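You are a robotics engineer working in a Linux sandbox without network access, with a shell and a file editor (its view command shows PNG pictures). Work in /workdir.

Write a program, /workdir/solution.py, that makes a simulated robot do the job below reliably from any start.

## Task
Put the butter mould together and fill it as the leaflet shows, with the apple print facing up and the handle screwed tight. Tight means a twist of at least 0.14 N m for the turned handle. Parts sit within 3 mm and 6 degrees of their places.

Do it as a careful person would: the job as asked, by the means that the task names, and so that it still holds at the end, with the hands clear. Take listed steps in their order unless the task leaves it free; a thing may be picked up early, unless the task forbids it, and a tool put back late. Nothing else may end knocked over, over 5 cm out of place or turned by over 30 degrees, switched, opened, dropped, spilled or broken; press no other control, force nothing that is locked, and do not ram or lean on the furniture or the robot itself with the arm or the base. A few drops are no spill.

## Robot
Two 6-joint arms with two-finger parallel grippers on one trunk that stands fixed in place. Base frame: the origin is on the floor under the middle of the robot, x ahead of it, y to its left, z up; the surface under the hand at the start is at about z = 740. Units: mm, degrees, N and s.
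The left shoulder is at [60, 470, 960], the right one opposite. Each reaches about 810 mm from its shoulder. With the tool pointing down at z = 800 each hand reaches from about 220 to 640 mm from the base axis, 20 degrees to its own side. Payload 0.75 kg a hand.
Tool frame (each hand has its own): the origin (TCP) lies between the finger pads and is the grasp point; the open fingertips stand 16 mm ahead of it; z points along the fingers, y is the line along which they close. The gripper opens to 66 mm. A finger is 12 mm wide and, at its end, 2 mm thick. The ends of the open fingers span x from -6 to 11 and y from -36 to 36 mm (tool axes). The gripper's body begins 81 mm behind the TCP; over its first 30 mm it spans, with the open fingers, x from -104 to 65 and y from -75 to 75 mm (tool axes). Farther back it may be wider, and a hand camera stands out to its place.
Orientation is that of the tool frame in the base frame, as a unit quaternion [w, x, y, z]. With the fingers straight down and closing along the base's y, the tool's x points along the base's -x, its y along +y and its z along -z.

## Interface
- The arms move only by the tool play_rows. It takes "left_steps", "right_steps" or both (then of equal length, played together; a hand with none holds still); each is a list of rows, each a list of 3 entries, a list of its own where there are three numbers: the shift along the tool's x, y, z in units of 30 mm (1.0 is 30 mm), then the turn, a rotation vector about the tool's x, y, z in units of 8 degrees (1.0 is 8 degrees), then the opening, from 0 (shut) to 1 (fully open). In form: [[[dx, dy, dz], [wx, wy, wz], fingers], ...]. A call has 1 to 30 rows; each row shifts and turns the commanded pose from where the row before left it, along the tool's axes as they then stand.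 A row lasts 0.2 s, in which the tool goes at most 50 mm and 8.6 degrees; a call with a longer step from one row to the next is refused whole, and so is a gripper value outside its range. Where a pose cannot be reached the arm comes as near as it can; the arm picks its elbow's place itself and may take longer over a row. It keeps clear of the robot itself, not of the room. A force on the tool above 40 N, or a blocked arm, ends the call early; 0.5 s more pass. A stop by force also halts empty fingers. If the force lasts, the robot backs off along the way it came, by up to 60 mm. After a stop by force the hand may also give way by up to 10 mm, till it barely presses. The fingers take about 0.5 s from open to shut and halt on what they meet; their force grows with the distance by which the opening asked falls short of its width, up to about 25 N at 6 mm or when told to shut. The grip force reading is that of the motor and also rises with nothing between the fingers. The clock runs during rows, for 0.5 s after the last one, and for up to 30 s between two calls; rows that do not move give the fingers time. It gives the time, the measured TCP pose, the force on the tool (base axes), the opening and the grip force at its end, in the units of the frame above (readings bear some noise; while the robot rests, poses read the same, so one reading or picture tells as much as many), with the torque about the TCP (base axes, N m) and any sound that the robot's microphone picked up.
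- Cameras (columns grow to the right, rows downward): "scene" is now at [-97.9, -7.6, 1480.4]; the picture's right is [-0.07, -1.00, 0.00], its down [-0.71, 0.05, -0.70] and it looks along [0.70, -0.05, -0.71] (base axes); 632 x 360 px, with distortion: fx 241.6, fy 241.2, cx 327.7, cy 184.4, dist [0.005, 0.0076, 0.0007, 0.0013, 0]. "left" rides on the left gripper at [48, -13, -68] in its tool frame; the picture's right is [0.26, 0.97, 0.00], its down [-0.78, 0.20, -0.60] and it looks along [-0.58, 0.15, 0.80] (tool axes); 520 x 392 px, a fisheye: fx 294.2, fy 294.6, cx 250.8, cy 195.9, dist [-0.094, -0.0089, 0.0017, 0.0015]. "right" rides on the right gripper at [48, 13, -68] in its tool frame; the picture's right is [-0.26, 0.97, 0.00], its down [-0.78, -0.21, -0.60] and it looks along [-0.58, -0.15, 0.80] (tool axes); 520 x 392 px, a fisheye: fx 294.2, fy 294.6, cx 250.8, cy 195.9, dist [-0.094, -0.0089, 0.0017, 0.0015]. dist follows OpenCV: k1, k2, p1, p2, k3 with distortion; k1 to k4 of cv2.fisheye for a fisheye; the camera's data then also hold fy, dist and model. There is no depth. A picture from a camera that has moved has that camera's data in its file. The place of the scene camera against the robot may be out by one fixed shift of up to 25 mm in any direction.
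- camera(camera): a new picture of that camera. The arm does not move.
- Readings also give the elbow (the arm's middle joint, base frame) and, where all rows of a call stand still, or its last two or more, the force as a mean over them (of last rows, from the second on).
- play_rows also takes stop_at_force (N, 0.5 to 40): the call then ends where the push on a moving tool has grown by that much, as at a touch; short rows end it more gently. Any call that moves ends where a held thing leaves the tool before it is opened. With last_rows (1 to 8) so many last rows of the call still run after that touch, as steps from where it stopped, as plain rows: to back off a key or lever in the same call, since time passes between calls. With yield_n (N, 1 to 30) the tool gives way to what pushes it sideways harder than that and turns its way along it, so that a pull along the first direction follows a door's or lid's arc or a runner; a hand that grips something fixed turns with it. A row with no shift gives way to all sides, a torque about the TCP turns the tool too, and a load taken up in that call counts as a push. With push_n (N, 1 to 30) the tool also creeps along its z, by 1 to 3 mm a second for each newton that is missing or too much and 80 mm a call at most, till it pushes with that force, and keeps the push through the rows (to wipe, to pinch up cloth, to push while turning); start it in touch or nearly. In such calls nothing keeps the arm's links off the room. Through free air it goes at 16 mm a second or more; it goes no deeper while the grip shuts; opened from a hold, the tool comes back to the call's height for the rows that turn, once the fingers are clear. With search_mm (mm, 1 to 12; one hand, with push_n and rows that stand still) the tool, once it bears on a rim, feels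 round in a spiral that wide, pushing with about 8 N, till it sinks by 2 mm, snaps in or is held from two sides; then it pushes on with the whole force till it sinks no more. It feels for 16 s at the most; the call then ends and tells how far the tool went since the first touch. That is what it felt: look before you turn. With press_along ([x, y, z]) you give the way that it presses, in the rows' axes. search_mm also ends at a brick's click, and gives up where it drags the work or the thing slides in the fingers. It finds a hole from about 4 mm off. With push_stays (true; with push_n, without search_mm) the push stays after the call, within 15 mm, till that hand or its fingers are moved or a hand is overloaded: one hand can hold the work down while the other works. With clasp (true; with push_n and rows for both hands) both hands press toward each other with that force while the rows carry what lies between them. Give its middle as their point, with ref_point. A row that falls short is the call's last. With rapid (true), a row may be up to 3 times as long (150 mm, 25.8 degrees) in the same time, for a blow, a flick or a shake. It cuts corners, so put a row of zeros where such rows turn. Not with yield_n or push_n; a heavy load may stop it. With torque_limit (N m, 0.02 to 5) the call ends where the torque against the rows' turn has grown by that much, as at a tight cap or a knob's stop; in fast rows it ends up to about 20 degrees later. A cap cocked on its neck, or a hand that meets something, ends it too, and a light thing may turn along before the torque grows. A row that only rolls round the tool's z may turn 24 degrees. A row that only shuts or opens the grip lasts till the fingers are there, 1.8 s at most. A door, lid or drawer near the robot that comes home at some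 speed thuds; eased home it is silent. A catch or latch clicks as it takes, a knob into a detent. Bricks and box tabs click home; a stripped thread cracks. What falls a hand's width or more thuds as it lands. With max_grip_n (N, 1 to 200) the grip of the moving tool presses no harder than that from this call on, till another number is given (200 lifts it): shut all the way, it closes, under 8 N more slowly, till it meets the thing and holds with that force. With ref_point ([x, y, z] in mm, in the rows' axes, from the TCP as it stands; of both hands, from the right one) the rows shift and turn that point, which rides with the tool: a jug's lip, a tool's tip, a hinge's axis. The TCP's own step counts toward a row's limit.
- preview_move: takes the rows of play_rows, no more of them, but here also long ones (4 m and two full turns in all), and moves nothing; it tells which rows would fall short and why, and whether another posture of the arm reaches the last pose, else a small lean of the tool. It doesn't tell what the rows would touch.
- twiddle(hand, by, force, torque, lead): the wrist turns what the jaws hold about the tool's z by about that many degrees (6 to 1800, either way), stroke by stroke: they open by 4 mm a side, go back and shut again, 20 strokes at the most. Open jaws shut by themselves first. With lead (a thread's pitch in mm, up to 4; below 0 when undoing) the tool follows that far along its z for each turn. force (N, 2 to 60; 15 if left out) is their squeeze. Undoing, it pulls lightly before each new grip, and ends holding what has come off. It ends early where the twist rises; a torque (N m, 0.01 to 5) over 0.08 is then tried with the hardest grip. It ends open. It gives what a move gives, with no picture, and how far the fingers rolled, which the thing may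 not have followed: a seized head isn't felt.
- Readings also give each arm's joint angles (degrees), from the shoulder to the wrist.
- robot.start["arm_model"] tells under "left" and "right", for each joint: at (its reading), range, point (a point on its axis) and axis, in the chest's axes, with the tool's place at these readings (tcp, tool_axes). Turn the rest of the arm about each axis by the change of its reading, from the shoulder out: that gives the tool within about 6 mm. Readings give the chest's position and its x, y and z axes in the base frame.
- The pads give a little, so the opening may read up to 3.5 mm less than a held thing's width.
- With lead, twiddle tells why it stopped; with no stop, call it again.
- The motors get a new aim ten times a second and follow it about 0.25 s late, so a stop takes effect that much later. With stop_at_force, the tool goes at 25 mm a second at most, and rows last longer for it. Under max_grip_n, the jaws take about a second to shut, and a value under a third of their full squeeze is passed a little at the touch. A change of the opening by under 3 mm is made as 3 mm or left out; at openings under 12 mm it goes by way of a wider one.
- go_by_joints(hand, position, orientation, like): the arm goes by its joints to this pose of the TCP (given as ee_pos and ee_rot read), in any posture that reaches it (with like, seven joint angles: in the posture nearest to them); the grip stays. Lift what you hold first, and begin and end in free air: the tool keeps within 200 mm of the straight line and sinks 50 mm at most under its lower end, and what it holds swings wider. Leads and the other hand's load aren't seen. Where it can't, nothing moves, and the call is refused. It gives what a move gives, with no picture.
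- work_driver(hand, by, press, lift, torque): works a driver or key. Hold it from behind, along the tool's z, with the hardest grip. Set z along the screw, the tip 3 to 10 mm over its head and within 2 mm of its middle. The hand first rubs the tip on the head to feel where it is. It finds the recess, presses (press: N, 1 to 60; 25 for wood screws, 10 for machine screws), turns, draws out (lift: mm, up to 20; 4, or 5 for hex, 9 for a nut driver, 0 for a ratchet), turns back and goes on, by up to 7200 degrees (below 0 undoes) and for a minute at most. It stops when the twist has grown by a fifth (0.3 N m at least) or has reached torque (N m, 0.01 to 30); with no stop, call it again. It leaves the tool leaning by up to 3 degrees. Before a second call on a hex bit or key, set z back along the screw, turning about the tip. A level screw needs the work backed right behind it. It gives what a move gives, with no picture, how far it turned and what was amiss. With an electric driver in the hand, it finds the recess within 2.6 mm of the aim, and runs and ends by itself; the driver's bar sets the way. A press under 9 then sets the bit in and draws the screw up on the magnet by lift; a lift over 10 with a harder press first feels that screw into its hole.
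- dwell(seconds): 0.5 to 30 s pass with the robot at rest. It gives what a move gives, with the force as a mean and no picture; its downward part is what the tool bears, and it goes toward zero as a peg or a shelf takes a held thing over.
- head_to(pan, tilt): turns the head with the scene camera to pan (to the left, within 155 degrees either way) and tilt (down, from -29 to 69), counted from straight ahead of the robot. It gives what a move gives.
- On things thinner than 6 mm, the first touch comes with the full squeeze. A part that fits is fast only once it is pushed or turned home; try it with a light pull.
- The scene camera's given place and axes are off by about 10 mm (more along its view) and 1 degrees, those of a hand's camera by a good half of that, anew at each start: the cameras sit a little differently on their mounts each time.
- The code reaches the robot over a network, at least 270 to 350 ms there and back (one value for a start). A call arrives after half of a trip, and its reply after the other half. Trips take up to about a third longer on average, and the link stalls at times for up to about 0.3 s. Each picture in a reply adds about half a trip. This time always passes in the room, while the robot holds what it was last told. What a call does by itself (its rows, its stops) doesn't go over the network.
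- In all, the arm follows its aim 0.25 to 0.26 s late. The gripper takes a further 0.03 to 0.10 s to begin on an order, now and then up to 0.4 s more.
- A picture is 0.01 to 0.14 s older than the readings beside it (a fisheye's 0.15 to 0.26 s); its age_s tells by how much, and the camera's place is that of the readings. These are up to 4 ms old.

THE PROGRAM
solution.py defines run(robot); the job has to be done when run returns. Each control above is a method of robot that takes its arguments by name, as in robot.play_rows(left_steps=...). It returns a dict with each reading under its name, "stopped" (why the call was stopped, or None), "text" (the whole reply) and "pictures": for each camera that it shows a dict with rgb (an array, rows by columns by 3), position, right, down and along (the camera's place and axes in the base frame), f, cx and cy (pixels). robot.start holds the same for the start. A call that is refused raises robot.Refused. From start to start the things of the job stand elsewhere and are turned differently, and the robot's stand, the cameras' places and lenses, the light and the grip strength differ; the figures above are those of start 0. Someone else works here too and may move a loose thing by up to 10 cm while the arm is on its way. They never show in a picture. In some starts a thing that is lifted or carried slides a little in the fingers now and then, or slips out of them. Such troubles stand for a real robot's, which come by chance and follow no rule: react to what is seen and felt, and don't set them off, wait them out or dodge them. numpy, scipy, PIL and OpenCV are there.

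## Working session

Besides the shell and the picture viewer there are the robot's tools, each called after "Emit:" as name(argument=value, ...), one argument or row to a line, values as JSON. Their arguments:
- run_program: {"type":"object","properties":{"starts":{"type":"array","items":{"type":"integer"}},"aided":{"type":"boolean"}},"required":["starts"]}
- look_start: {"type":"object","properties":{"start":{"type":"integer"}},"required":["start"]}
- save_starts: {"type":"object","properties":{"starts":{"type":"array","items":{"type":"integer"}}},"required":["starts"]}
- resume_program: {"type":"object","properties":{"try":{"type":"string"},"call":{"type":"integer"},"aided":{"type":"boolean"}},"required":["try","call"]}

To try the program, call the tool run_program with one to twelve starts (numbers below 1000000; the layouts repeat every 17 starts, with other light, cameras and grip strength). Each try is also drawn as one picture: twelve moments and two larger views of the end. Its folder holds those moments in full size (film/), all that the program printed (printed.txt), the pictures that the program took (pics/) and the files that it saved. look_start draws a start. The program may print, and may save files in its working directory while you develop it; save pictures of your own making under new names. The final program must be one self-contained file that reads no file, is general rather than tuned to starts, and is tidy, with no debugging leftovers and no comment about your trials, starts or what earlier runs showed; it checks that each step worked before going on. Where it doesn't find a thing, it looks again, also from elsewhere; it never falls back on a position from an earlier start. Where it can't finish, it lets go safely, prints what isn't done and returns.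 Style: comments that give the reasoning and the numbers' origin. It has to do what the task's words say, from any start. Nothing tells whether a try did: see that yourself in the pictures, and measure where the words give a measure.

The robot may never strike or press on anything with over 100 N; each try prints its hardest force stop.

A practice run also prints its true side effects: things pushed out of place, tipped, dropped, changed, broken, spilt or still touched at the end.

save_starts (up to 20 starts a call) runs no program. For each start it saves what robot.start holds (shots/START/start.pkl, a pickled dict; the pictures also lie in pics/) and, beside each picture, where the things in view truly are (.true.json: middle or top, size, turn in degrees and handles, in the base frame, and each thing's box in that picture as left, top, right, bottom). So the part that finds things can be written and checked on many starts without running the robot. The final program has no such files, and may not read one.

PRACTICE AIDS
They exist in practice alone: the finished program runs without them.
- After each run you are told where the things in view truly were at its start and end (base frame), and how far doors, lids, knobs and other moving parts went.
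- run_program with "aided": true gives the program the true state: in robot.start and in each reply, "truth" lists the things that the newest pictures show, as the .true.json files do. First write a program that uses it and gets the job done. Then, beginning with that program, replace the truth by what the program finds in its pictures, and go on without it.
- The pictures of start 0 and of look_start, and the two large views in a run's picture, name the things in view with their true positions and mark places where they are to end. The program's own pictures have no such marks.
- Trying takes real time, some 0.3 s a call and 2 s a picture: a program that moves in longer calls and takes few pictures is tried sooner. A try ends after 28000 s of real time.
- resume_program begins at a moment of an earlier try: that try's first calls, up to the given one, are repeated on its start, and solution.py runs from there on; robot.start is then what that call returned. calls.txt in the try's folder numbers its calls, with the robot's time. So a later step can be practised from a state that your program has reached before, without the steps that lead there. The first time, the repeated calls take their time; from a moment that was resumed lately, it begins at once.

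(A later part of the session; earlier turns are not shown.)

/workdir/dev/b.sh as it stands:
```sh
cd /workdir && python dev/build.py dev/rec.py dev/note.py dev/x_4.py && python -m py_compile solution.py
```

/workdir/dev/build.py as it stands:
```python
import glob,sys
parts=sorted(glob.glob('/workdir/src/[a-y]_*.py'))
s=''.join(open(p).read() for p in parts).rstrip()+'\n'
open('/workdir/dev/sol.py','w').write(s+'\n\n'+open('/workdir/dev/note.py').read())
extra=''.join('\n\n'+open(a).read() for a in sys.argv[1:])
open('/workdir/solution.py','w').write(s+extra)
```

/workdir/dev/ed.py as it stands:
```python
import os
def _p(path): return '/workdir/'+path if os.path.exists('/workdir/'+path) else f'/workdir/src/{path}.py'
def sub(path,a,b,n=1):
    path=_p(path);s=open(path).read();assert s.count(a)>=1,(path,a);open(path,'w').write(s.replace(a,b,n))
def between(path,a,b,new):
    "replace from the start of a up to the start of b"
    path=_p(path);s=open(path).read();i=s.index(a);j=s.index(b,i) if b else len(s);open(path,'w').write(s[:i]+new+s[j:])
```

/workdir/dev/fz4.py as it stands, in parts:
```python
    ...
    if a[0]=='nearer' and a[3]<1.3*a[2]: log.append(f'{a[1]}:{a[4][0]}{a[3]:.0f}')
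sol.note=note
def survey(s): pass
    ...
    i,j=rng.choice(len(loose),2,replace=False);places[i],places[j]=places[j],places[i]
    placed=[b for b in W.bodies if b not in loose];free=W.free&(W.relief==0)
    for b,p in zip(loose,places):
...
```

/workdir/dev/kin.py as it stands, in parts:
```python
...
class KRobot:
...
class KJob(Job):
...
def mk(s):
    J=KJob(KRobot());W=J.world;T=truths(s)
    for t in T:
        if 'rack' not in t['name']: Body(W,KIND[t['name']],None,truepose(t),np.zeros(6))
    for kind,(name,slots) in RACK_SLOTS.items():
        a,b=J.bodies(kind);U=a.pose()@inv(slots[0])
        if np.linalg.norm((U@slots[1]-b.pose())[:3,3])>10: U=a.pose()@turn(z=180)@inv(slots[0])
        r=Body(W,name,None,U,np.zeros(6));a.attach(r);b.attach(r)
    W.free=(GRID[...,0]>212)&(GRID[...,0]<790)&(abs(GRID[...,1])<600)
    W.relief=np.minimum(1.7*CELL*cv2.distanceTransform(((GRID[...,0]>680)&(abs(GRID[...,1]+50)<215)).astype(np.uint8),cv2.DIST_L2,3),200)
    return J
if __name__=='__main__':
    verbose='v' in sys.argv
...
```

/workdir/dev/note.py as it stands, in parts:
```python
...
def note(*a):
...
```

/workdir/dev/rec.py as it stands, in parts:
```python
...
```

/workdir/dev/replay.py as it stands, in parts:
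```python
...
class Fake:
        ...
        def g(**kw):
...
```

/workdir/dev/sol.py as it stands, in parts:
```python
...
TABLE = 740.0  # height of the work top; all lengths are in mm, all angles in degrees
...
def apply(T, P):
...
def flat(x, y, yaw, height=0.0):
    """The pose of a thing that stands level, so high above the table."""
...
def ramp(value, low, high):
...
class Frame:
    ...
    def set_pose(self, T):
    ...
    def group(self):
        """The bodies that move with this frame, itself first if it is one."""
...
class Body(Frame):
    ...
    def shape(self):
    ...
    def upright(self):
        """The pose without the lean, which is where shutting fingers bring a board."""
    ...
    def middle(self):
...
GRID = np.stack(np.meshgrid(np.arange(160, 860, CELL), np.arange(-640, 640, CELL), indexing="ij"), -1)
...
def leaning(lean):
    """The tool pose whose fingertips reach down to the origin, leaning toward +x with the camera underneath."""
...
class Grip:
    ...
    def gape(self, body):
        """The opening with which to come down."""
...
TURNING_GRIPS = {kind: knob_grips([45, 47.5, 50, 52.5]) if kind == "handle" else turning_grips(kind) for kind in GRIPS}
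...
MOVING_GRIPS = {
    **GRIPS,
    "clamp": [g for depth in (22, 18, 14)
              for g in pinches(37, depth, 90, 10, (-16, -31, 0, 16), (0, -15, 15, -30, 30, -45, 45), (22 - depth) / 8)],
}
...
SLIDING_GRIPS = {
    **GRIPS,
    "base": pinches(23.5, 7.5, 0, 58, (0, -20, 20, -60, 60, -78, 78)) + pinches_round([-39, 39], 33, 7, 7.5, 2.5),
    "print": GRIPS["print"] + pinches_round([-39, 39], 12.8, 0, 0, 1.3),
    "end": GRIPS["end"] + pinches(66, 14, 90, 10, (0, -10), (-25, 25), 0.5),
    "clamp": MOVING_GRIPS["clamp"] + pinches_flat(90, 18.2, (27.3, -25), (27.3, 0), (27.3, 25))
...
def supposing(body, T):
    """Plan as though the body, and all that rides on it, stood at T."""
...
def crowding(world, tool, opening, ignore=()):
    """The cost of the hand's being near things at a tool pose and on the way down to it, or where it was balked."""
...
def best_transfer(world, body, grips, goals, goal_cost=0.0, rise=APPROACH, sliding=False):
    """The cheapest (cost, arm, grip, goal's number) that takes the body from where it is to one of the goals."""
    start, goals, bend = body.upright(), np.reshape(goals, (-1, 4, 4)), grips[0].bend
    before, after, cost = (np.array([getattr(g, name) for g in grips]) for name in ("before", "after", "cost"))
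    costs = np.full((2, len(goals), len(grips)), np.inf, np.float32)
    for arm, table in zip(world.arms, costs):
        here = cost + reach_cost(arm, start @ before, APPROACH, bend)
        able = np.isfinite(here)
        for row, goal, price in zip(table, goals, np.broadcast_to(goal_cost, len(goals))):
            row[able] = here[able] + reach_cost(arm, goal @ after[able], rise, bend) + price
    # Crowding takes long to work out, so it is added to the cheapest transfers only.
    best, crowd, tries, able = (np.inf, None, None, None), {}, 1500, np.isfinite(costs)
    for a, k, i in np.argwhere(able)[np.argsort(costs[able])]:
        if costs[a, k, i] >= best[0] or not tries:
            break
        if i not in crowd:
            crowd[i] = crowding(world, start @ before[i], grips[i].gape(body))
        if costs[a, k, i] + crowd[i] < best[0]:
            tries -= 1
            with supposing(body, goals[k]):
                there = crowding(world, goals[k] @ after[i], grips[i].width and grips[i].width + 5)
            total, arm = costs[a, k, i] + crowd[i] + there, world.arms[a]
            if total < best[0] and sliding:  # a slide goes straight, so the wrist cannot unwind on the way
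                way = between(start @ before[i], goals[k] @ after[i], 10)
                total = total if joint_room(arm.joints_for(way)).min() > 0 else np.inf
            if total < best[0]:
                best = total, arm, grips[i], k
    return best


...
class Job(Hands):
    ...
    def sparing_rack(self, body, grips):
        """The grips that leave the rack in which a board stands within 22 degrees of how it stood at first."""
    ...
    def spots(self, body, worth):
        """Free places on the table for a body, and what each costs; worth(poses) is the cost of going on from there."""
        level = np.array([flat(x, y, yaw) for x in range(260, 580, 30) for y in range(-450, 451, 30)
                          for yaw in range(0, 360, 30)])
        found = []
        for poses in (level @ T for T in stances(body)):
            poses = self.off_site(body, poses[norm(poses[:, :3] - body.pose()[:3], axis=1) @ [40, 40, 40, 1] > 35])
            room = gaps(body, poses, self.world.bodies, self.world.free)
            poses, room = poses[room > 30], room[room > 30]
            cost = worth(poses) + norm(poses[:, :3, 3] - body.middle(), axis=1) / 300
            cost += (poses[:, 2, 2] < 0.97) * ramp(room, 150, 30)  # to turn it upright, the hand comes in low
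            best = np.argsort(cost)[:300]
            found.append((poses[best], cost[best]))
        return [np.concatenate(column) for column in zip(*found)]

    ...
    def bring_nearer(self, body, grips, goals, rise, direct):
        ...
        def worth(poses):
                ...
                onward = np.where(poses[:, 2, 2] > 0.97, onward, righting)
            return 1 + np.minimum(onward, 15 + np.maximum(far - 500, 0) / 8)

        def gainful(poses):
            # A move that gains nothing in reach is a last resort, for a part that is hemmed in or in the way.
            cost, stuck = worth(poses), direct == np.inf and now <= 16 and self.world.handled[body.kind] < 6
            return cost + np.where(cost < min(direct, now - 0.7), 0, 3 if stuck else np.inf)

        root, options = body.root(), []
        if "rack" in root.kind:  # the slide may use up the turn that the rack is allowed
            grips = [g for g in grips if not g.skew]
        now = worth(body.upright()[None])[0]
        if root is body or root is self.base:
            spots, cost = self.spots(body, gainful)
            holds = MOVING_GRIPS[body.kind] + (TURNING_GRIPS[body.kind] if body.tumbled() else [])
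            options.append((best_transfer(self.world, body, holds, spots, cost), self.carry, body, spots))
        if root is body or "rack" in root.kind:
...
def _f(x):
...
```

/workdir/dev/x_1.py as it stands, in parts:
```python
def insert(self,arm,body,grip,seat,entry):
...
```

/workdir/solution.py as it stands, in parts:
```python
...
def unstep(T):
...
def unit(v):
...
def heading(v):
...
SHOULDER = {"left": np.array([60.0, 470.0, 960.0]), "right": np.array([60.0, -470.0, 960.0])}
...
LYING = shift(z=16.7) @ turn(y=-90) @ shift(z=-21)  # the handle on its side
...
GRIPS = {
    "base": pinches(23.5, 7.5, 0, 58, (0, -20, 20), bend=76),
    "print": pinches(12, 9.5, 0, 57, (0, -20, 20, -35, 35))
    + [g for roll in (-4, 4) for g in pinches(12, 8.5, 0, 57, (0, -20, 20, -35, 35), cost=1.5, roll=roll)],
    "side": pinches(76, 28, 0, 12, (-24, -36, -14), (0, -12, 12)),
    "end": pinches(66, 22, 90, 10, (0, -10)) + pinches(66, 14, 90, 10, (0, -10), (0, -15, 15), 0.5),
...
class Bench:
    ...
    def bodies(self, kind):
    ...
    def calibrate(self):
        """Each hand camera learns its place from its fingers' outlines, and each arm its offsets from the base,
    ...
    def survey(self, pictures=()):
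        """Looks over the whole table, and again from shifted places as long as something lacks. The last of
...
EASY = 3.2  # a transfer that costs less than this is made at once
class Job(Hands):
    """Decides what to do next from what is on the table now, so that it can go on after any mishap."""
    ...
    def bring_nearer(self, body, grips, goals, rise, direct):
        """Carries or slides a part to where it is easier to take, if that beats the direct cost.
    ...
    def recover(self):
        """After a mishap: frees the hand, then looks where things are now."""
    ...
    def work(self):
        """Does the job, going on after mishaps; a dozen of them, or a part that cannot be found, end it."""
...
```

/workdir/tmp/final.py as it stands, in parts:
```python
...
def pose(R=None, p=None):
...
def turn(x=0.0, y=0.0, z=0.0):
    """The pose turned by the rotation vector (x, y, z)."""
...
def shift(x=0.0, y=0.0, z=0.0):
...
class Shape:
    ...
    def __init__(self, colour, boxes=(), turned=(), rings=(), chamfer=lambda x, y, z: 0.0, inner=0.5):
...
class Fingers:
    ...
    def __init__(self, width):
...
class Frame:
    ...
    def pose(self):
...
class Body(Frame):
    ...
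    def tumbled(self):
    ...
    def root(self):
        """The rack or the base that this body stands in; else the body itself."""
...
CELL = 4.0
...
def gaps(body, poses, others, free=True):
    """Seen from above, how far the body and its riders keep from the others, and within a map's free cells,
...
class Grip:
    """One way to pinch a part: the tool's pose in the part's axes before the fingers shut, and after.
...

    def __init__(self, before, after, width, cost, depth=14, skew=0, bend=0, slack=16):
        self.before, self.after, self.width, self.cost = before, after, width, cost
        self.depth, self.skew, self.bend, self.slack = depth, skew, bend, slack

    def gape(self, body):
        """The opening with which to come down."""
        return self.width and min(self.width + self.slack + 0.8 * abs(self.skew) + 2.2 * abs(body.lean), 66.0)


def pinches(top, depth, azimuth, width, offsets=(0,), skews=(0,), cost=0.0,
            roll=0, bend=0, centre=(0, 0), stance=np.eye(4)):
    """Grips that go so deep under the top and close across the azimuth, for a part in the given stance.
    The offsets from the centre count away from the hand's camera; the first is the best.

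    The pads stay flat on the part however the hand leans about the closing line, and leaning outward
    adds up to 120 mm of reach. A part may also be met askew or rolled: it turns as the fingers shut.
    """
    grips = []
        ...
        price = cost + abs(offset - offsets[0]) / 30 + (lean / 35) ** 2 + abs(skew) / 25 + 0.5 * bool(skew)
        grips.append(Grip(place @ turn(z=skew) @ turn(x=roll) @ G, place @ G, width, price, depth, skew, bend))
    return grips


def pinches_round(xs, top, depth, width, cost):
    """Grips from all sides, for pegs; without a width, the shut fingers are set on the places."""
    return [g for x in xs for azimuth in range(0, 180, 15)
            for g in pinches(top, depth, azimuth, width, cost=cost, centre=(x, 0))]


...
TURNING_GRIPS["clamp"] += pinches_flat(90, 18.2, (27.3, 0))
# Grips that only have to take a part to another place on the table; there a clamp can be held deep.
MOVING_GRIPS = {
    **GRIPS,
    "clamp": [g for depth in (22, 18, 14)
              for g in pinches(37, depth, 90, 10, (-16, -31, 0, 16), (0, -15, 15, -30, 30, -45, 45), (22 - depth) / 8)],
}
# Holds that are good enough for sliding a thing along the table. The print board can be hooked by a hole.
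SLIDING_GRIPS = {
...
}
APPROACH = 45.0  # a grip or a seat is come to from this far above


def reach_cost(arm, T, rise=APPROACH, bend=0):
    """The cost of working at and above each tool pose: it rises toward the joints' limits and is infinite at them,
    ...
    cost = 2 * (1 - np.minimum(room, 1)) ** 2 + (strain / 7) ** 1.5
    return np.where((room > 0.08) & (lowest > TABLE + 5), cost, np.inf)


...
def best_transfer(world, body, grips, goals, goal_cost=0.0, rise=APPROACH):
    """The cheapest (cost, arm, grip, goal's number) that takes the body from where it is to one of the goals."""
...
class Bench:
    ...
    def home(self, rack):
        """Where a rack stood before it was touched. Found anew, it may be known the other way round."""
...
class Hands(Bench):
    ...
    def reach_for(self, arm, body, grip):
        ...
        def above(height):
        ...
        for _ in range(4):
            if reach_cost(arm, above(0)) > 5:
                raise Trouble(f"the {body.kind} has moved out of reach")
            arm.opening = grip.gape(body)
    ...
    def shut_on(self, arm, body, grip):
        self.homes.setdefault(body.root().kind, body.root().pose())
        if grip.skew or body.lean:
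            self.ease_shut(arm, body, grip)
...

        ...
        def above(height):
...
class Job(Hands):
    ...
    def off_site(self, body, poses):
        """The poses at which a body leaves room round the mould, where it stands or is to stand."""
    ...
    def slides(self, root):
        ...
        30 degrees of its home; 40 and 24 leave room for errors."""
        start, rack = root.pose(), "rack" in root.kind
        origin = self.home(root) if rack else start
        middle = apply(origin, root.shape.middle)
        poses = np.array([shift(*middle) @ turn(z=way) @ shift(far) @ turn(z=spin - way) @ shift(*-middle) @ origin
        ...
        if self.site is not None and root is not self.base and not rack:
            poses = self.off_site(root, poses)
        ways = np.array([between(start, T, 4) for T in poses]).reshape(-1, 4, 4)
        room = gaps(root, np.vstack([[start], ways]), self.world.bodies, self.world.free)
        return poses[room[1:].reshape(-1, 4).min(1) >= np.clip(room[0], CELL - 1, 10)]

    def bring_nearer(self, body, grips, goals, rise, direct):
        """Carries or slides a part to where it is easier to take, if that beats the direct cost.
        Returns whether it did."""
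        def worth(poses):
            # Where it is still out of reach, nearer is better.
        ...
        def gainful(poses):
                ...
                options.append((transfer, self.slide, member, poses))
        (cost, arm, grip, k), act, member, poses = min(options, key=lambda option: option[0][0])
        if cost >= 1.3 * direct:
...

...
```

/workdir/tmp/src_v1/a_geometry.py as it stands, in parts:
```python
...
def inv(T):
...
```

```bash
cd /workdir; cp -r src tmp/src_bak13; cd dev; python - <<'E'
from ed import *
# slack in the reach check
sub('g_plan','''def reach_cost(arm, T, rise=APPROACH, bend=0):''','''def reach_cost(arm, T, rise=APPROACH, bend=0, spare=0.08):''')
sub('g_plan','''np.where((room > 0.08) &''','''np.where((room > spare) &''')
sub('h_job','''            if reach_cost(arm, above(0)) > 5:
''','''            if reach_cost(arm, above(1), spare=0.02) > 5:  # a nearer look may use up some of the plan's margins
''')
# rolled grips on a far clamp
sub('g_plan','''    def __init__(self, before, after, width, cost, depth=14, skew=0, bend=0, slack=16):
        self.before, self.after, self.width, self.cost = before, after, width, cost
        self.depth, self.skew, self.bend, self.slack = depth, skew, bend, slack
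''','''    def __init__(self, before, after, width, cost, depth=14, skew=0, roll=0, bend=0, slack=16):
        self.before, self.after, self.width, self.cost = before, after, width, cost
        self.depth, self.skew, self.roll, self.bend, self.slack = depth, skew, roll, bend, slack
''')
sub('g_plan','''        return self.width and min(self.width + self.slack + 0.8 * abs(self.skew) + 2.2 * abs(body.lean), 66.0)
''','''        slant = 0.8 * abs(self.skew) + 0.4 * abs(self.roll) + 2.2 * abs(body.lean)
        return self.width and min(self.width + self.slack + slant, 66.0)
''')
sub('g_plan','''        grips.append(Grip(place @ turn(z=skew) @ turn(x=roll) @ G, place @ G, width, price, depth, skew, bend))''',
'''        grips.append(Grip(place @ turn(z=skew) @ turn(x=roll) @ G, place @ G, width, price, depth, skew, roll, bend))''')
sub('g_plan','''# Grips that only have to take a part to another place on the table; there a clamp can be held deep.
''','''# Grips that only have to take a part to another place on the table; there a clamp can be held deep. One that
# stands broadside at the end of the arm's reach is met by a rolled hand, and tips into the fingers as they shut.
''')
sub('g_plan','''(0, -15, 15, -30, 30, -45, 45), (22 - depth) / 8)],
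''','''(0, -15, 15, -30, 30, -45, 45), (22 - depth) / 8)]
    + [g for roll in (-30, 30) for g in pinches(37, 15, 90, 10, (-16, 0), (0, -15, 15, -30, 30), 6.0, roll)],
''')
sub('h_job','''        if grip.skew or body.lean:''','''        if grip.skew or grip.roll or body.lean:''')
# shoves
sub('g_plan','''APPROACH = 45.0''','''# Broadside, the butter can be pinched only within 600 mm of the shoulder; end on, within 760. The shut fingers,
# set beside either long face near either end, shove it round.
SHOVES = {(end, face): pinches_round([35 * end], 44, 12, 0, 4.0, 36 * face) for end in (1, -1) for face in (1, -1)}
APPROACH = 45.0''')
sub('g_plan','''def pinches_round(xs, top, depth, width, cost):''','''def pinches_round(xs, top, depth, width, cost, y=0):''')
sub('g_plan','''cost=cost, centre=(x, 0))]''','''cost=cost, centre=(x, y))]''')
sub('i_steps','''        start, rack = root.pose(), "rack" in root.kind
        origin = self.home(root) if rack else start
''','''        rack = "rack" in root.kind
        origin = self.home(root) if rack else root.pose()
''')
sub('i_steps','''            poses = self.off_site(root, poses)
        ways = np.array([between(start, T, 4) for T in poses]).reshape(-1, 4, 4)
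        room = gaps(root, np.vstack([[start], ways]), self.world.bodies, self.world.free)
        return poses[room[1:].reshape(-1, 4).min(1) >= np.clip(room[0], CELL - 1, 10)]
''','''            poses = self.off_site(root, poses)
        return self.unhindered(root, poses)

    def unhindered(self, body, poses):
        """The poses to which a thing has a clear way along the table."""
        ways = np.array([between(body.pose(), T, 4) for T in poses]).reshape(-1, 4, 4)
        room = gaps(body, np.vstack([[body.pose()], ways]), self.world.bodies, self.world.free)
        return poses[room[1:].reshape(-1, 4).min(1) >= np.clip(room[0], CELL - 1, 10)]
''')
sub('i_steps','''        (cost, arm, grip, k), act, member, poses = min(''','''        if body.kind == "butter" and now > 16 and root is body and not body.tumbled():
            for (end, face), holds in SHOVES.items():  # shoved near one end, it swings about the other
                swings = [shift(-50 * end) @ turn(z=-end * face * a) @ shift(50 * end) for a in range(20, 71, 10)]
                poses = self.unhindered(body, body.pose() @ np.array(swings))
                transfer = best_transfer(self.world, body, holds, poses, gainful(poses), sliding=True)
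                options.append((transfer, self.slide, body, poses))
        (cost, arm, grip, k), act, member, poses = min(''')
E
python final.py; export OMP_NUM_THREADS=1; (timeout 500 python rt.py clamp > /tmp/rt.txt &); timeout 500 python fz4.py l 7 18 91 103 114 120 131 137 152 205 222 239; cat /tmp/rt.txt
```

```text
unused def run
2461 lines; longest 120 over 130: 0
7 TROUBLE the butter is out of reach[('butter', [729.0, 382.0], 675, -77)] 10 8 s end:s2 clamp:c4
18 TROUBLE the butter is out of reach[('butter', [728.0, -360.0], 677, 68)] 9 5 s end:s5
91 TROUBLE the butter is out of reach[('butter', [620.0, -152.0], 644, 75)] 9 6 s side:s2
103 TROUBLE the butter is out of reach[('butter', [714.0, -377.0], 661, -61)] 10 7 s clamp:c5 end:s5
114 TROUBLE the clamp is out of reach[('clamp', [389.0, -369.0], 344, -12), ('clamp', [624.0, 62.0], 696, -1)] 9 7 s butter:c5 end:s4
120 TROUBLE the butter is out of reach[('butter', [730.0, -374.0], 677, -81)] 9 4 s end:s5
131 TROUBLE the butter is out of reach[('butter', [626.0, 59.0], 699, -49)] 10 7 s clamp:c5 end:s4
137 TROUBLE the butter is out of reach[('butter', [739.0, -381.0], 685, 77)] 9 4 s end:s5
152 TROUBLE the butter is out of reach[('butter', [630.0, -79.0], 692, 63)] 8 9 s 
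205 TROUBLE the butter is out of reach[('butter', [740.0, -392.0], 684, 81)] 10 12 s end:s5 clamp:c5
222 TROUBLE the butter is out of reach[('butter', [727.0, -384.0], 672, -85)] 9 4 s end:s5
239 TROUBLE the butter is out of reach[('butter', [722.0, -405.0], 665, -81)] 10 6 s base:s1 end:s5
clamp 0:680/680 10:700/700 20:720/720 30:740/740 40:752/752 50:756/756 60:760/760 70:760/760 80:764/764 90:764/764
```

```bash
cd /workdir/dev; cat > /tmp/d1.py <<'E'
import sys;sys.path.insert(0,'/workdir/dev')
from kin import *
J=KJob(KRobot());W=J.world;W.free=(GRID[...,0]>212)&(GRID[...,0]<850)&(abs(GRID[...,1])<600);arm=J.arms[1]
print('tip reach by height and lean')
for h in (10,20,25,30,35):
    print(h,[(L,max([r for r in range(560,800,2) if reach_cost(arm,shift(60+r,-470,TABLE+h)@leaning(L))<5],default=0)) for L in (0,10,20,30,35,40,45,50,55,60)])
b=Body(W,'clamp',None,np.eye(4),np.zeros(6))
for roll in (20,30,40,50):
  for skew in (0,15,30,45):
    for depth in (12,15):
        G=[g for r in (roll,-roll) for g in pinches(37,depth,90,10,(-16,0),(skew,-skew),6,r)];before=np.array([g.before for g in G]);a=None;best=None
        for r in range(760,600,-4):
            T=flat(60,-470,12)@shift(r);b.set_pose(T);c=reach_cost(arm,T@before)
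            if (c<5).any() and not a: a=r
            if any(np.isfinite(crowding(W,T@before[i],G[i].gape(b))) for i in np.nonzero(c<5)[0]): best=r;break
        print((roll,skew,depth),a,best,end=' | ')
  print()
E
python /tmp/d1.py; python sv.py 064_start213 052_start167 055_start200 | cut -c1-200
```

```text
tip reach by height and lean
10 [(0, 592), (10, 630), (20, 664), (30, 696), (35, 708), (40, 720), (45, 730), (50, 738), (55, 0), (60, 0)]
20 [(0, 594), (10, 630), (20, 666), (30, 698), (35, 712), (40, 724), (45, 734), (50, 742), (55, 0), (60, 0)]
25 [(0, 594), (10, 632), (20, 666), (30, 698), (35, 712), (40, 724), (45, 736), (50, 744), (55, 0), (60, 0)]
30 [(0, 594), (10, 632), (20, 668), (30, 700), (35, 714), (40, 726), (45, 736), (50, 746), (55, 0), (60, 0)]
35 [(0, 592), (10, 630), (20, 668), (30, 700), (35, 714), (40, 728), (45, 738), (50, 748), (55, 0), (60, 0)]
(20, 0, 12) 668 668 | (20, 0, 15) 668 668 | (20, 15, 12) 680 680 | (20, 15, 15) 676 676 | (20, 30, 12) 696 696 | (20, 30, 15) 696 696 | (20, 45, 12) 716 716 | (20, 45, 15) 716 716 | 
(30, 0, 12) 700 700 | (30, 0, 15) 700 700 | (30, 15, 12) 708 708 | (30, 15, 15) 704 704 | (30, 30, 12) 720 720 | (30, 30, 15) 720 720 | (30, 45, 12) 732 732 | (30, 45, 15) 732 732 | 
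(40, 0, 12) 724 724 | (40, 0, 15) 724 724 | (40, 15, 12) 728 728 | (40, 15, 15) 728 728 | (40, 30, 12) 736 736 | (40, 30, 15) 736 736 | (40, 45, 12) 744 744 | (40, 45, 15) 740 740 | 
(50, 0, 12) 744 744 | (50, 0, 15) 740 None | (50, 15, 12) 744 744 | (50, 15, 15) 744 744 | (50, 30, 12) 744 744 | (50, 30, 15) 744 744 | (50, 45, 12) 740 None | (50, 45, 15) 736 None | Traceback (most recent call last):
  File "/workdir/dev/sv.py", line 16, in <module>
    t=time.time();G=replay(run,10**6,patch,10**6);W=G['WORLD']
                    ~~~~~~^^^^^^^^^^^^^^^^^^^^^^^
  File "/workdir/dev/replay.py", line 22, in replay
    G['Recorder'].dump=lambda s:None
    ~^^^^^^^^^^^^
KeyError: 'Recorder'
```

View /workdir/tmp/a.png

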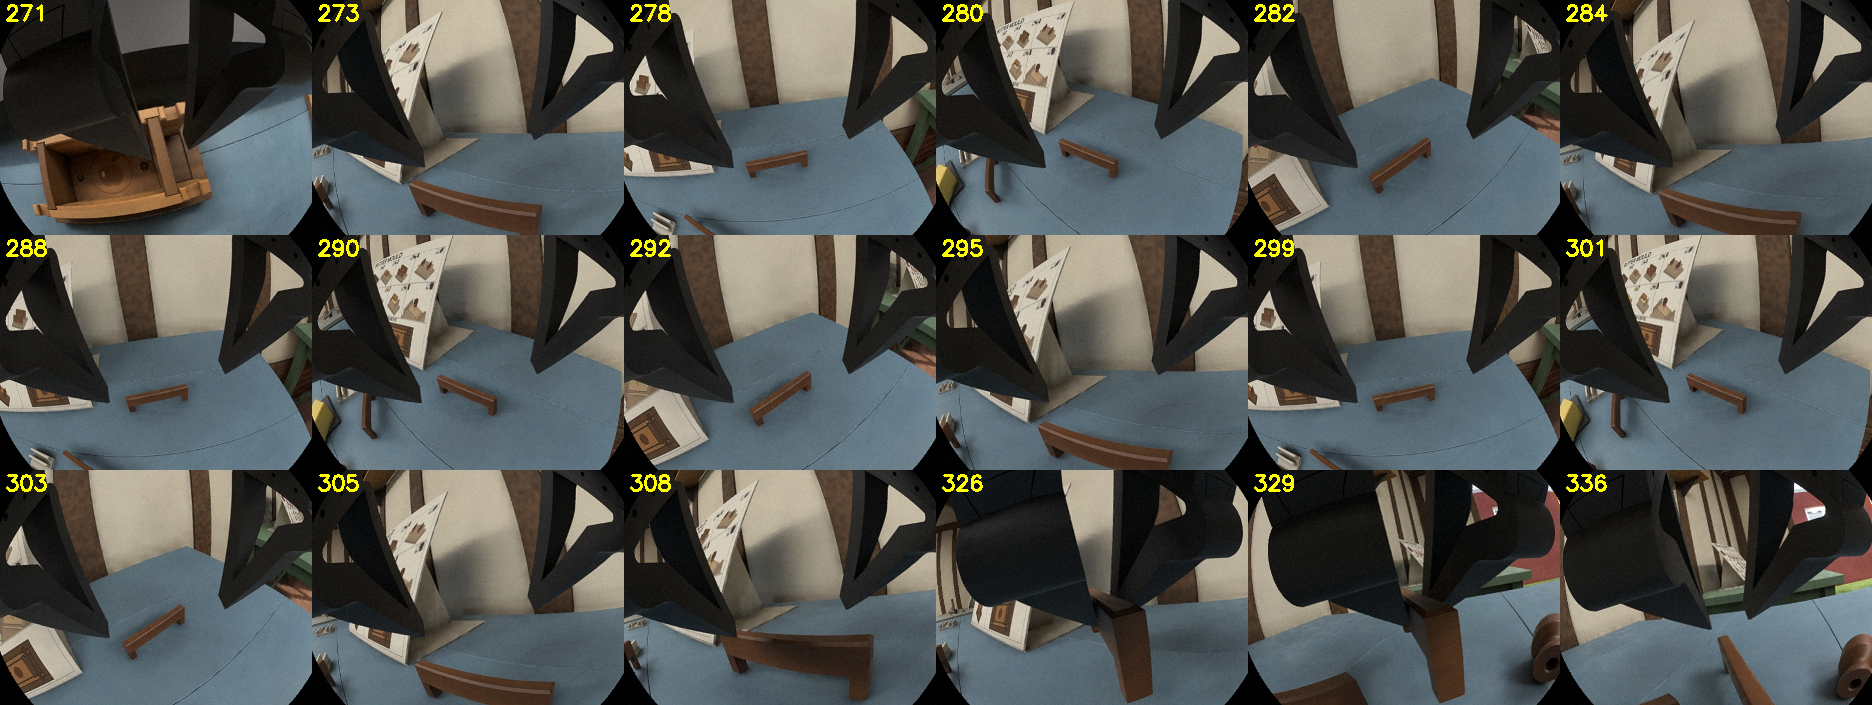

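```bash
cd /workdir; sh dev/b.sh; cd dev; export OMP_NUM_THREADS=1; (timeout 500 sh -c "python rt.py clamp > /tmp/rt.txt; python sv.py 064_start213 052_start167 055_start200 | cut -c1-200 >> /tmp/rt.txt" &); timeout 500 python fz4.py l 7 18 91 103 114 120 131 137 152 205 222 239; cat /tmp/rt.txt
```

```text
7 TROUBLE the butter is out of reach[('butter', [729.0, 382.0], 675, -77)] 10 11 s end:s2 clamp:c4
18 TROUBLE the butter is out of reach[('butter', [728.0, -360.0], 677, 68)] 9 5 s end:s5
91 done 16 12 s side:s2 butter:s8 handle:c4 handle:c1
103 done 16 11 s clamp:c5 end:s5 butter:s9 handle:c1
114 done 17 13 s butter:c5 end:s4 clamp:c9 handle:c4 handle:c1
120 TROUBLE the butter is out of reach[('butter', [730.0, -374.0], 677, -81)] 9 6 s end:s5
131 done 16 18 s clamp:c5 end:s4 butter:s12 handle:c2
137 TROUBLE the butter is out of reach[('butter', [739.0, -381.0], 685, 77)] 9 4 s end:s5
152 done 14 9 s butter:s12 handle:c2
205 TROUBLE the butter is out of reach[('butter', [740.0, -392.0], 684, 81)] 10 6 s end:s5 clamp:c5
222 TROUBLE the butter is out of reach[('butter', [727.0, -384.0], 672, -85)] 9 4 s end:s5
239 TROUBLE the butter is out of reach[('butter', [722.0, -405.0], 665, -81)] 10 6 s base:s1 end:s5
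clamp 0:720/720 10:728/728 20:740/740 30:748/748 40:752/752 50:756/756 60:760/760 70:760/760 80:764/764 90:764/764
064_start213 27s 14 [13. -4.] [] base:6NONE base:6NONE base:6NONE base:6 handl:8
052_start167 24s 14 [ -4. -12.] [] base:6 clamp:6 handl:8
055_start200 26s 14 [11. 17.] [('long rack', [-10.0, -0.0]), ('side', [-11.0, 0.0]), ('side', [-10.0, -0.0]), ('press', [-10.0, -3.0])] base:6 handl:8
```

View /workdir/tmp/a.png

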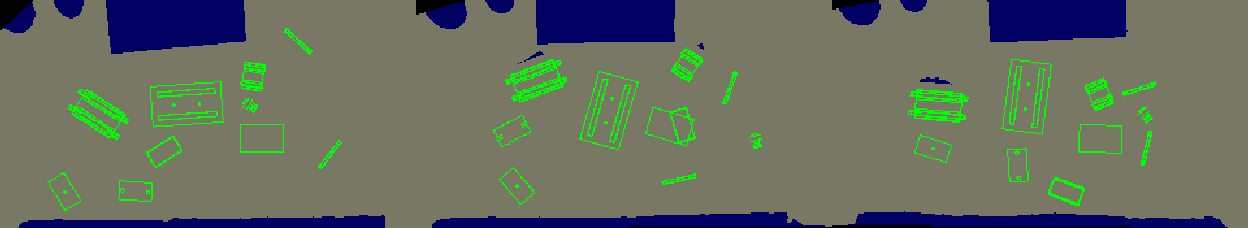

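```bash
cd /workdir/dev; python - <<'E'
from ed import *
sub('dev/kin.py',"(GRID[...,0]<790)&(abs(GRID[...,1])<600)\n","(GRID[...,0]<np.where(GRID[...,1]>370,780,856))&(abs(GRID[...,1])<600)\n")
sub('dev/kin.py',"    return J\nif","    W.free&=W.relief==0\n    return J\nif")
sub('dev/fz4.py',"free=W.free&(W.relief==0)","free=(GRID[...,0]>212)&(GRID[...,0]<790)&(abs(GRID[...,1])<600)&(W.relief==0)")
E
export OMP_NUM_THREADS=1; (timeout 500 python fz4.py l 7 18 91 103 120 131 > /tmp/fzA.txt &); timeout 500 python fz4.py l 137 152 205 222 239 114; sleep 5; cat /tmp/fzA.txt
```

```text
137 TROUBLE the handle is out of reach[('handle', [255.0, -91.0], 426, -14)] 18 16 s end:s5 butter:s13 handle:c9 handle:c8 handle:c8 handle:c8 handle:c8 handle:c8
152 TROUBLE the butter is out of reach[('butter', [630.0, -79.0], 692, 63)] 8 6 s 
205 TROUBLE the butter is out of reach[('butter', [740.0, -392.0], 684, 81)] 10 6 s end:s5 clamp:c5
222 done 16 10 s end:s5 butter:s12 handle:c5 handle:c2
239 done 18 11 s base:s1 end:s5 butter:s13 butter:c6 handle:c8 handle:c3
114 done 16 10 s butter:c5 clamp:c9 handle:c4 handle:c1
7 TROUBLE the butter is out of reach[('butter', [729.0, 382.0], 675, -77)] 10 7 s end:s2 clamp:c4
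18 done 15 8 s end:s5 butter:s10 handle:c2
91 done 16 10 s side:s2 butter:s10 handle:c4 handle:c1
103 done 16 10 s clamp:c5 end:s5 butter:s8 handle:c1
120 done 17 11 s end:s5 butter:s12 handle:c5 handle:c8 handle:c2
131 TROUBLE the butter is out of reach[('butter', [626.0, 59.0], 699, -49)] 9 7 s clamp:c5
```

```bash
cd /workdir/dev; cat > /tmp/d2.py <<'E'
import sys;sys.path.insert(0,'/workdir/dev')
src=open('/workdir/dev/fz4.py').read().replace("sol.note=note","""sol.note=lambda *a: print('  ',*[sol._f(x) for x in a]) if a[0] in('site','nearer','plan') and a[1] in (KK,) or a[0]=='site' else None
c0=KJob.carry
def carry(s,arm,body,grip,goal):
    if body.kind==KK: print('      carry',arm.side,body.middle().round(),body.pose()[:3,2].round(2),'->',goal[:3,3].round(),goal[:3,2].round(2),grip.width,grip.cost)
    c0(s,arm,body,grip,goal)
KJob.carry=carry
""")+"""
    im=np.dstack([W.free*120]*3).astype(np.uint8);im=cv2.resize(im,None,fx=4,fy=4,interpolation=0)
    for b in W.bodies:
        P=apply(b.pose(),b.shape.points);im[(P[:,0]-160).astype(int),(P[:,1]+640).astype(int)]=(0,255,0)
    cv2.imwrite('/workdir/tmp/a.png',im[::-1,::-1])
"""
KK=sys.argv.pop(1)
exec(src)
E
python /tmp/d2.py handle l 217 21 & python /tmp/d2.py side l 40; wait; python /tmp/d2.py side l 40 >/dev/null
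```

```text
   site 169 [340.0 -60.0 0.0] 2.87 []
   plan side 4.08 left [31.9 -0.0 65.7 -169.1 0.0 61.6] 12
   nearer side 4.08 1.58 slide left [-5.4 -33.8 0.0 0.0 0.0 24.0] 0
   plan side 0.2 left [20.3 -0.0 64.1 179.8 -0.0 7.9] 0
   plan side inf None
   nearer side inf inf slide None
40 TROUBLE the side is out of reach[] 4 3 s 
   site 310 [360.0 20.0 135.0] 2.71 ['print']
   site 310 [360.0 20.0 135.0] 2.71 []
   site 310 [360.0 20.0 135.0] 2.71 []
   plan handle inf None
   nearer handle inf 8.55 carry right [0.0 42.3 -21.4 31.9 0.0 0.0] 0
      carry right [277. -83. 757.] [0.53 0.85 0.  ] -> [ 290. -141.  757.] [0. 1. 0.] 42.0 0.5
   plan handle inf None
   nearer handle inf 7.91 carry right [0.0 11.8 1.5 -120.0 -0.0 -0.0] 0
      carry right [ 290. -120.  757.] [0. 1. 0.] -> [ 302. -140.  757.] [ 0.87 -0.5   0.  ] 33.4 0.0
   plan handle inf None
   nearer handle inf 7.81 carry right [0.0 10.5 39.1 150.0 0.0 0.0] 0
      carry right [ 320. -150.  757.] [ 0.87 -0.5   0.  ] -> [ 330. -168.  757.] [-0.5   0.87  0.  ] 33.4 0.0
   plan handle inf None
   nearer handle inf 7.82 carry right [0.0 -18.3 31.4 -120.0 0.0 -0.0] 0
      carry right [ 320. -150.  757.] [-0.5   0.87  0.  ] -> [ 299. -150.  757.] [ 1. -0.  0.] 33.4 0.0
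   plan handle inf None
   nearer handle inf 7.81 carry right [0.0 18.3 31.3 120.0 0.0 0.0] 0
      carry right [ 320. -150.  757.] [ 1. -0.  0.] -> [ 330. -168.  757.] [-0.5   0.87  0.  ] 33.4 0.0
   plan handle inf None
   nearer handle inf 7.82 carry right [0.0 -18.4 31.4 -120.0 0.0 -0.0] 0
      carry right [ 320. -150.  757.] [-0.5   0.87  0.  ] -> [ 299. -150.  757.] [ 1. -0.  0.] 33.4 0.0
   plan handle inf None
   nearer handle inf inf carry None
217 TROUBLE the handle is out of reach[('handle', [277.0, -83.0], 444, -3)] 19 17 s 
   site 205 [340.0 0.0 0.0] 1.63 []
   plan handle inf None
   nearer handle inf inf carry None
21 TROUBLE the handle is out of reach[('handle', [743.0, -339.0], 696, -32)] 10 6 s 
```

View /workdir/tmp/a.png

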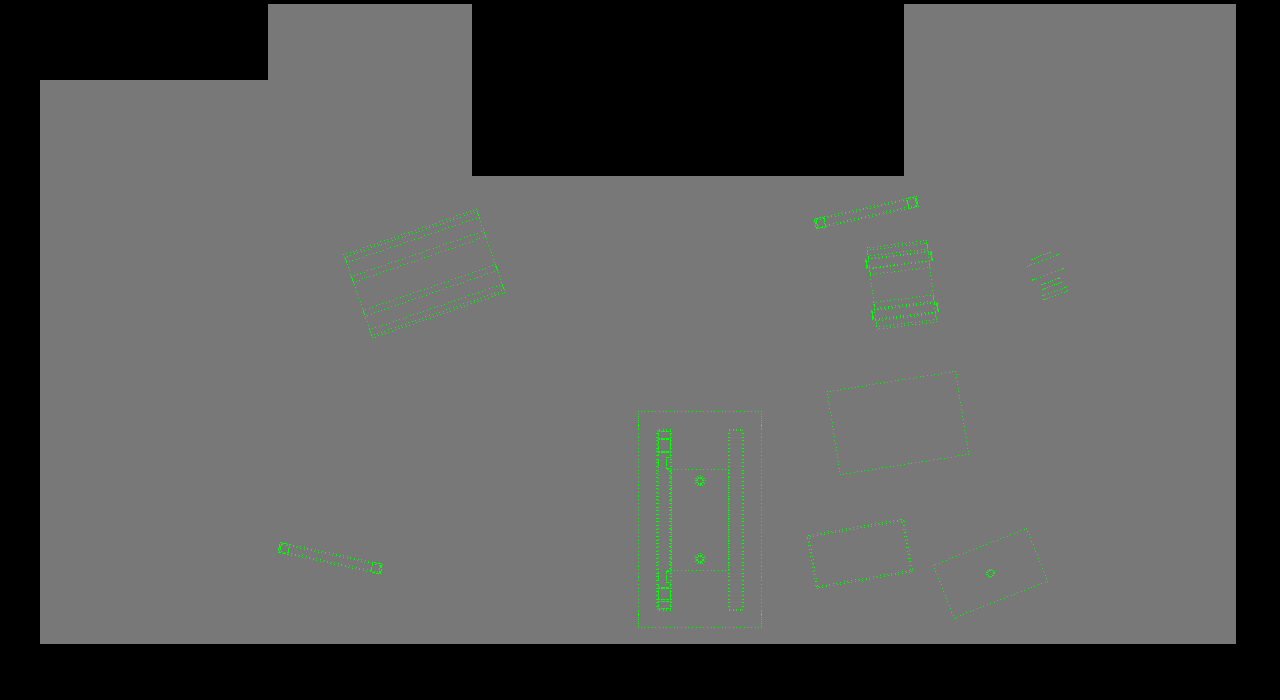

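```bash
cd /workdir/dev; cat > /tmp/d3.py <<'E'
import sys;sys.path.insert(0,'/workdir/dev')
src=open('/workdir/dev/fz4.py').read().replace("sol.note=note","""sol.note=note
bt=sol.best_transfer
def best_transfer(world, body, grips, goals, goal_cost=0.0, rise=APPROACH, sliding=False):
    r=bt(world,body,grips,goals,goal_cost,rise,sliding)
    if body.kind==KK and not r[1]:
        before,after=(np.array([getattr(g,n) for g in grips]) for n in('before','after'));goals=np.reshape(goals,(-1,4,4));gc=np.broadcast_to(goal_cost,len(goals))
        for arm in world.arms:
            h=reach_cost(arm,body.upright()@before);ok=np.nonzero(np.isfinite(h))[0]
            cr=[i for i in ok if np.isfinite(crowding(world,body.upright()@before[i],grips[i].gape(body)))]
            both=[(i,k) for i in cr for k in np.nonzero(np.isfinite(reach_cost(arm,goals@after[i],rise)+gc))[0]] if len(goals) else []
            print('  ',body.middle().round(),arm.side,'sliding',sliding,'goals',len(goals),np.isfinite(gc).sum(),'reach',len(ok),'uncrowded',len(cr),'with goal',len(both),sorted({round(grips[i].width) for i in ok}))
    return r
sol.best_transfer=best_transfer
""")
KK=sys.argv.pop(1)
exec(src)
E
python /tmp/d3.py handle l 21; python /tmp/d3.py side l 40
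```

```text
   [ 743. -339.  757.] left sliding False goals 2 2 reach 0 uncrowded 0 with goal 0 []
   [ 743. -339.  757.] right sliding False goals 2 2 reach 0 uncrowded 0 with goal 0 []
   [ 743. -339.  757.] left sliding False goals 600 600 reach 0 uncrowded 0 with goal 0 []
   [ 743. -339.  757.] right sliding False goals 600 600 reach 0 uncrowded 0 with goal 0 []
   [ 743. -339.  757.] left sliding True goals 183 98 reach 0 uncrowded 0 with goal 0 []
   [ 743. -339.  757.] right sliding True goals 183 98 reach 6 uncrowded 6 with goal 411 [36, 47]
21 TROUBLE the handle is out of reach[('handle', [743.0, -339.0], 696, -32)] 10 5 s 
   [612. 224. 786.] left sliding False goals 2 2 reach 92 uncrowded 90 with goal 0 [12]
   [612. 224. 786.] right sliding False goals 2 2 reach 0 uncrowded 0 with goal 0 []
   [612. 224. 786.] left sliding True goals 114 0 reach 138 uncrowded 134 with goal 0 [12]
   [612. 224. 786.] right sliding True goals 114 0 reach 0 uncrowded 0 with goal 0 []
40 TROUBLE the side is out of reach[] 4 2 s side:s2
```

```bash
cd /workdir/dev; python - <<'E'
from ed import *
between('i_steps','''        root, options = body.root(), []''','''        (cost, arm, grip, k), act, member, poses = min(''','''        def consider(act, member, holds, poses, cost):
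            transfer = best_transfer(self.world, member, holds, poses, cost, sliding=act == self.slide)
            options.append((transfer, act, member, poses))

        root, options = body.root(), []
        if "rack" in root.kind:  # the slide may use up the turn that the rack is allowed
            grips = [g for g in grips if not g.skew]
        now = worth(body.upright()[None])[0]
        if root is body or "rack" in root.kind:
            slides = self.slides(root) @ inv(root.pose())
            cost = gainful(slides @ body.upright()) + (2 if root is body and root is not self.base else 0)
            for member in root.group()[root is not body:]:
                consider(self.slide, member, SLIDING_GRIPS[member.kind], slides @ member.upright(), cost)
        if body.kind == "butter" and now > 16 and root is body and not body.tumbled():
            for (end, face), holds in SHOVES.items():  # shoved near one end, it swings about the other
                swings = [shift(-50 * end) @ turn(z=-end * face * a) @ shift(50 * end) for a in range(20, 71, 10)]
                poses = self.unhindered(body, body.pose() @ np.array(swings))
                consider(self.slide, body, holds, poses, gainful(poses))
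        # A board stands more safely in its rack, so it is stood on the table only when nothing else serves.
        if "rack" not in root.kind or min(direct, *(option[0][0] for option in options)) == np.inf:
            holds = MOVING_GRIPS[body.kind] + (TURNING_GRIPS[body.kind] if body.tumbled() else [])
            consider(self.carry, body, self.sparing_rack(body, holds), *self.spots(body, gainful))
''')
sub('i_steps','''            cost += (poses[:, 2, 2] < 0.97) * ramp(room, 150, 30)  # to turn it upright, the hand comes in low
''','''            # To turn a part upright, the hand comes in low; with each move that did not help, room counts more.
            cost += (poses[:, 2, 2] < 0.97) * ramp(room, 150, 30) * max(self.world.handled[body.kind], 1)
''')
sub('g_plan','''            with supposing(body, goals[k]):
                there = crowding(world, goals[k] @ after[i], grips[i].width and grips[i].width + 5)
''','''            with supposing(body, goals[k]):
                there = crowding(world, goals[k] @ after[i], grips[i].width and grips[i].width + 5, ignore)
''')
sub('g_plan','''    best, crowd, tries, able = (np.inf, None, None, None), {}, 1500, np.isfinite(costs)
''','''    best, crowd, tries, able = (np.inf, None, None, None), {}, 1500, np.isfinite(costs)
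    ignore = [body] if sliding and body.kind == "handle" else []  # reckoned as a block, it has corners that it lacks
''')
E
cd ..; sh dev/b.sh; cd dev; export OMP_NUM_THREADS=1; (timeout 500 python fz4.py l 21 40 > /tmp/fzA.txt &); timeout 500 python fz4.py l 137 217; sleep 5; cat /tmp/fzA.txt; grep -h " done " /tmp/fzC.txt /tmp/fzD.txt | awk '$3>=18' 
```

```text
137 done 18 13 s end:s5 butter:s13 handle:c9 handle:c8 handle:c8 handle:c3
217 done 19 12 s print:c4 base:s3 end:s1 handle:c9 handle:c8 handle:c8 handle:c3
21 done 15 8 s handle:s33 handle:c4 handle:c1
40 done 17 11 s side:s2 side:c3 clamp:c4 handle:c4 handle:c1
149 done 18 13 s clamp:c4 butter:c4 base:s2 end:s1 handle:c4 handle:c1
```

```bash
cd /workdir; cat > dev/x_10.py <<'E'
def _true(J,kind):
    name={'clamp':'mould clamp','butter':'butter block','handle':'turned handle'}[kind]
    return [(np.round(t['centre']).tolist(),round(t['yaw']),round(t['tilt'])) for t in (J.robot.truth or []) if t['name']==name]
def _at(h,r,yaw): return flat(60,-470,h)@shift(r)@turn(z=yaw)
def _move(J,body,grips,goals,act='carry'):
    goals=np.array(goals);cost,arm,grip,k=best_transfer(J.world,body,grips,goals,sliding=act=='slide')
    note('TEST',body.kind,act,cost,arm and (grip.skew,grip.roll,grip.width,round(np.degrees(np.arccos(-(body.pose()@grip.before)[2,2])))))
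    if not arm: return
    try: getattr(J,act)(arm,body,grip,goals[k]);note('OK',unstep(inv(goals[k])@body.pose()),_true(J,body.kind))
    except Trouble as t: note('TROUBLE',t,_true(J,body.kind));J.recover()
def _work(J):
    J.survey(J.calibrate())
    far=lambda:min(J.bodies('clamp'),key=lambda b:b.middle()[1])
    for skew,goal in ((30,(3,580)),(0,(-3,585)),(15,(3,585)),(0,(12,230))):
        _move(J,far(),[g for g in MOVING_GRIPS['clamp'] if g.roll and abs(g.skew)==skew],[_at(*goal,y) for y in (0,180)])
    B=lambda:J.bodies('butter')[0]
    for r,yaw in ((632,60),(655,-52)):
        _move(J,B(),GRIPS['butter'],[_at(5,r,yaw+y) for y in (0,180)])
        b=B();T=b.pose();out=unit(b.middle()-SHOULDER['right']);end=-int(np.sign(T[:3,0]@out));face=-int(np.sign(T[:3,1]@out))
        _move(J,b,SHOVES[end,face],[T@shift(-50*end)@turn(z=-end*face*28)@shift(50*end)],'slide')
        for _ in range(3):
            b=B();goals=np.array([flat(330,-30,y)@shift(z=66) for y in (0,180)])
            cost=best_transfer(J.world,b,GRIPS['butter'],goals)[0];note('PLAN',cost,norm((b.middle()-SHOULDER['right'])[:2]),heading(b.pose()[:3,0])-heading(b.middle()-SHOULDER['right']))
            try:
                if cost<EASY or not J.bring_nearer(b,GRIPS['butter'],goals,49,cost): break
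                note('OK',_true(J,'butter'))
            except Trouble as t: note('TROUBLE',t,_true(J,'butter'));J.recover()
    _move(J,B(),GRIPS['butter'],[flat(330,-200,y) for y in range(0,360,30)])
    H=lambda:J.bodies('handle')[0]
    for yaw,w in ((45,36),(135,47)):
        _move(J,H(),GRIPS['handle'],[_at(5,655,yaw)@LYING])
        _move(J,H(),[g for g in SLIDING_GRIPS['handle'] if round(g.width)==w],[shift(-80)@H().pose()],'slide')
Job.work=_work
E
python dev/build.py dev/rec.py dev/note.py dev/x_4.py dev/x_10.py && python -m py_compile solution.py; cd dev; cat > /tmp/k10.py <<'E'
import sys;sys.path.insert(0,'/workdir/dev')
from kin import *
exec(open('/workdir/dev/x_10.py').read(),sol.__dict__)
n0=sol.note;sol.note=lambda *a:n0(*a) if a[0].isupper() or a[0]=='nearer' else None
KJob.survey=lambda s,*a:None;KJob.calibrate=lambda s:None;KRobot.truth=None
J=mk(5);J.work()
E
python /tmp/k10.py
```

```text
[0] TEST clamp carry 8.36 30 -30 10 31
[0] OK [0.0 0.0 0.0 0.0 0.0 0.0] []
[0] TEST clamp carry 7.33 0 -30 10 33
[0] OK [-0.0 0.0 0.0 0.0 0.0 -0.0] []
[0] TEST clamp carry 7.89 -15 -30 10 31
[0] OK [0.0 0.0 0.0 0.0 0.0 0.0] []
[0] TEST clamp carry 6.91 0 30 10 36
[0] OK [0.1 -0.0 0.0 0.0 0.0 -0.0] []
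[0] TEST butter carry 4.69 0 0 54 20
[0] OK [0.1 0.1 0.0 0.0 0.0 -0.0] []
[0] TEST butter slide 4.23 0 0 0 15
[0] OK [0.0 0.0 0.0 0.0 0.0 -0.0] []
[0] PLAN inf 655.29 88.57
[0] nearer butter inf 10.05 slide right [-25.0 -43.3 0.0 0.0 0.0 -60.0] 0
[0] OK []
[0] PLAN 2.8 698.44 30.71
[0] TEST butter carry 3.6 0 0 54 45
[0] OK [0.1 0.1 0.0 0.0 0.0 0.0] []
[0] TEST butter slide 4.39 0 0 0 20
[0] OK [0.0 0.0 0.0 0.0 0.0 0.0] []
[0] PLAN inf 677.3 -80.83
[0] nearer butter inf 12.16 slide right [-25.0 43.3 0.0 0.0 0.0 60.0] 0
[0] OK []
[0] PLAN 3.21 716.76 -23.36
[0] nearer butter 3.21 4.91 carry right [-203.5 -48.5 0.0 0.0 0.0 105.0] 0
[0] TEST butter carry 3.21 0 0 54 45
[0] OK [0.1 -0.1 0.0 0.0 0.0 0.0] []
[0] TEST handle carry 0.56 0 0 33.4 45
[0] OK [0.0 -0.1 -0.1 -0.0 0.0 0.0] []
[0] TEST handle slide 1.88 0 0 36.41 25
[0] OK [0.0 0.0 0.0 -0.0 0.0 0.0] []
[0] TEST handle carry 2.45 0 0 42.0 35
[0] OK [0.0 -0.1 -0.1 -0.0 0.0 0.0] []
[0] TEST handle slide 2.56 0 0 47.24 25
[0] OK [0.0 -0.0 0.0 -0.0 0.0 0.0] []
```

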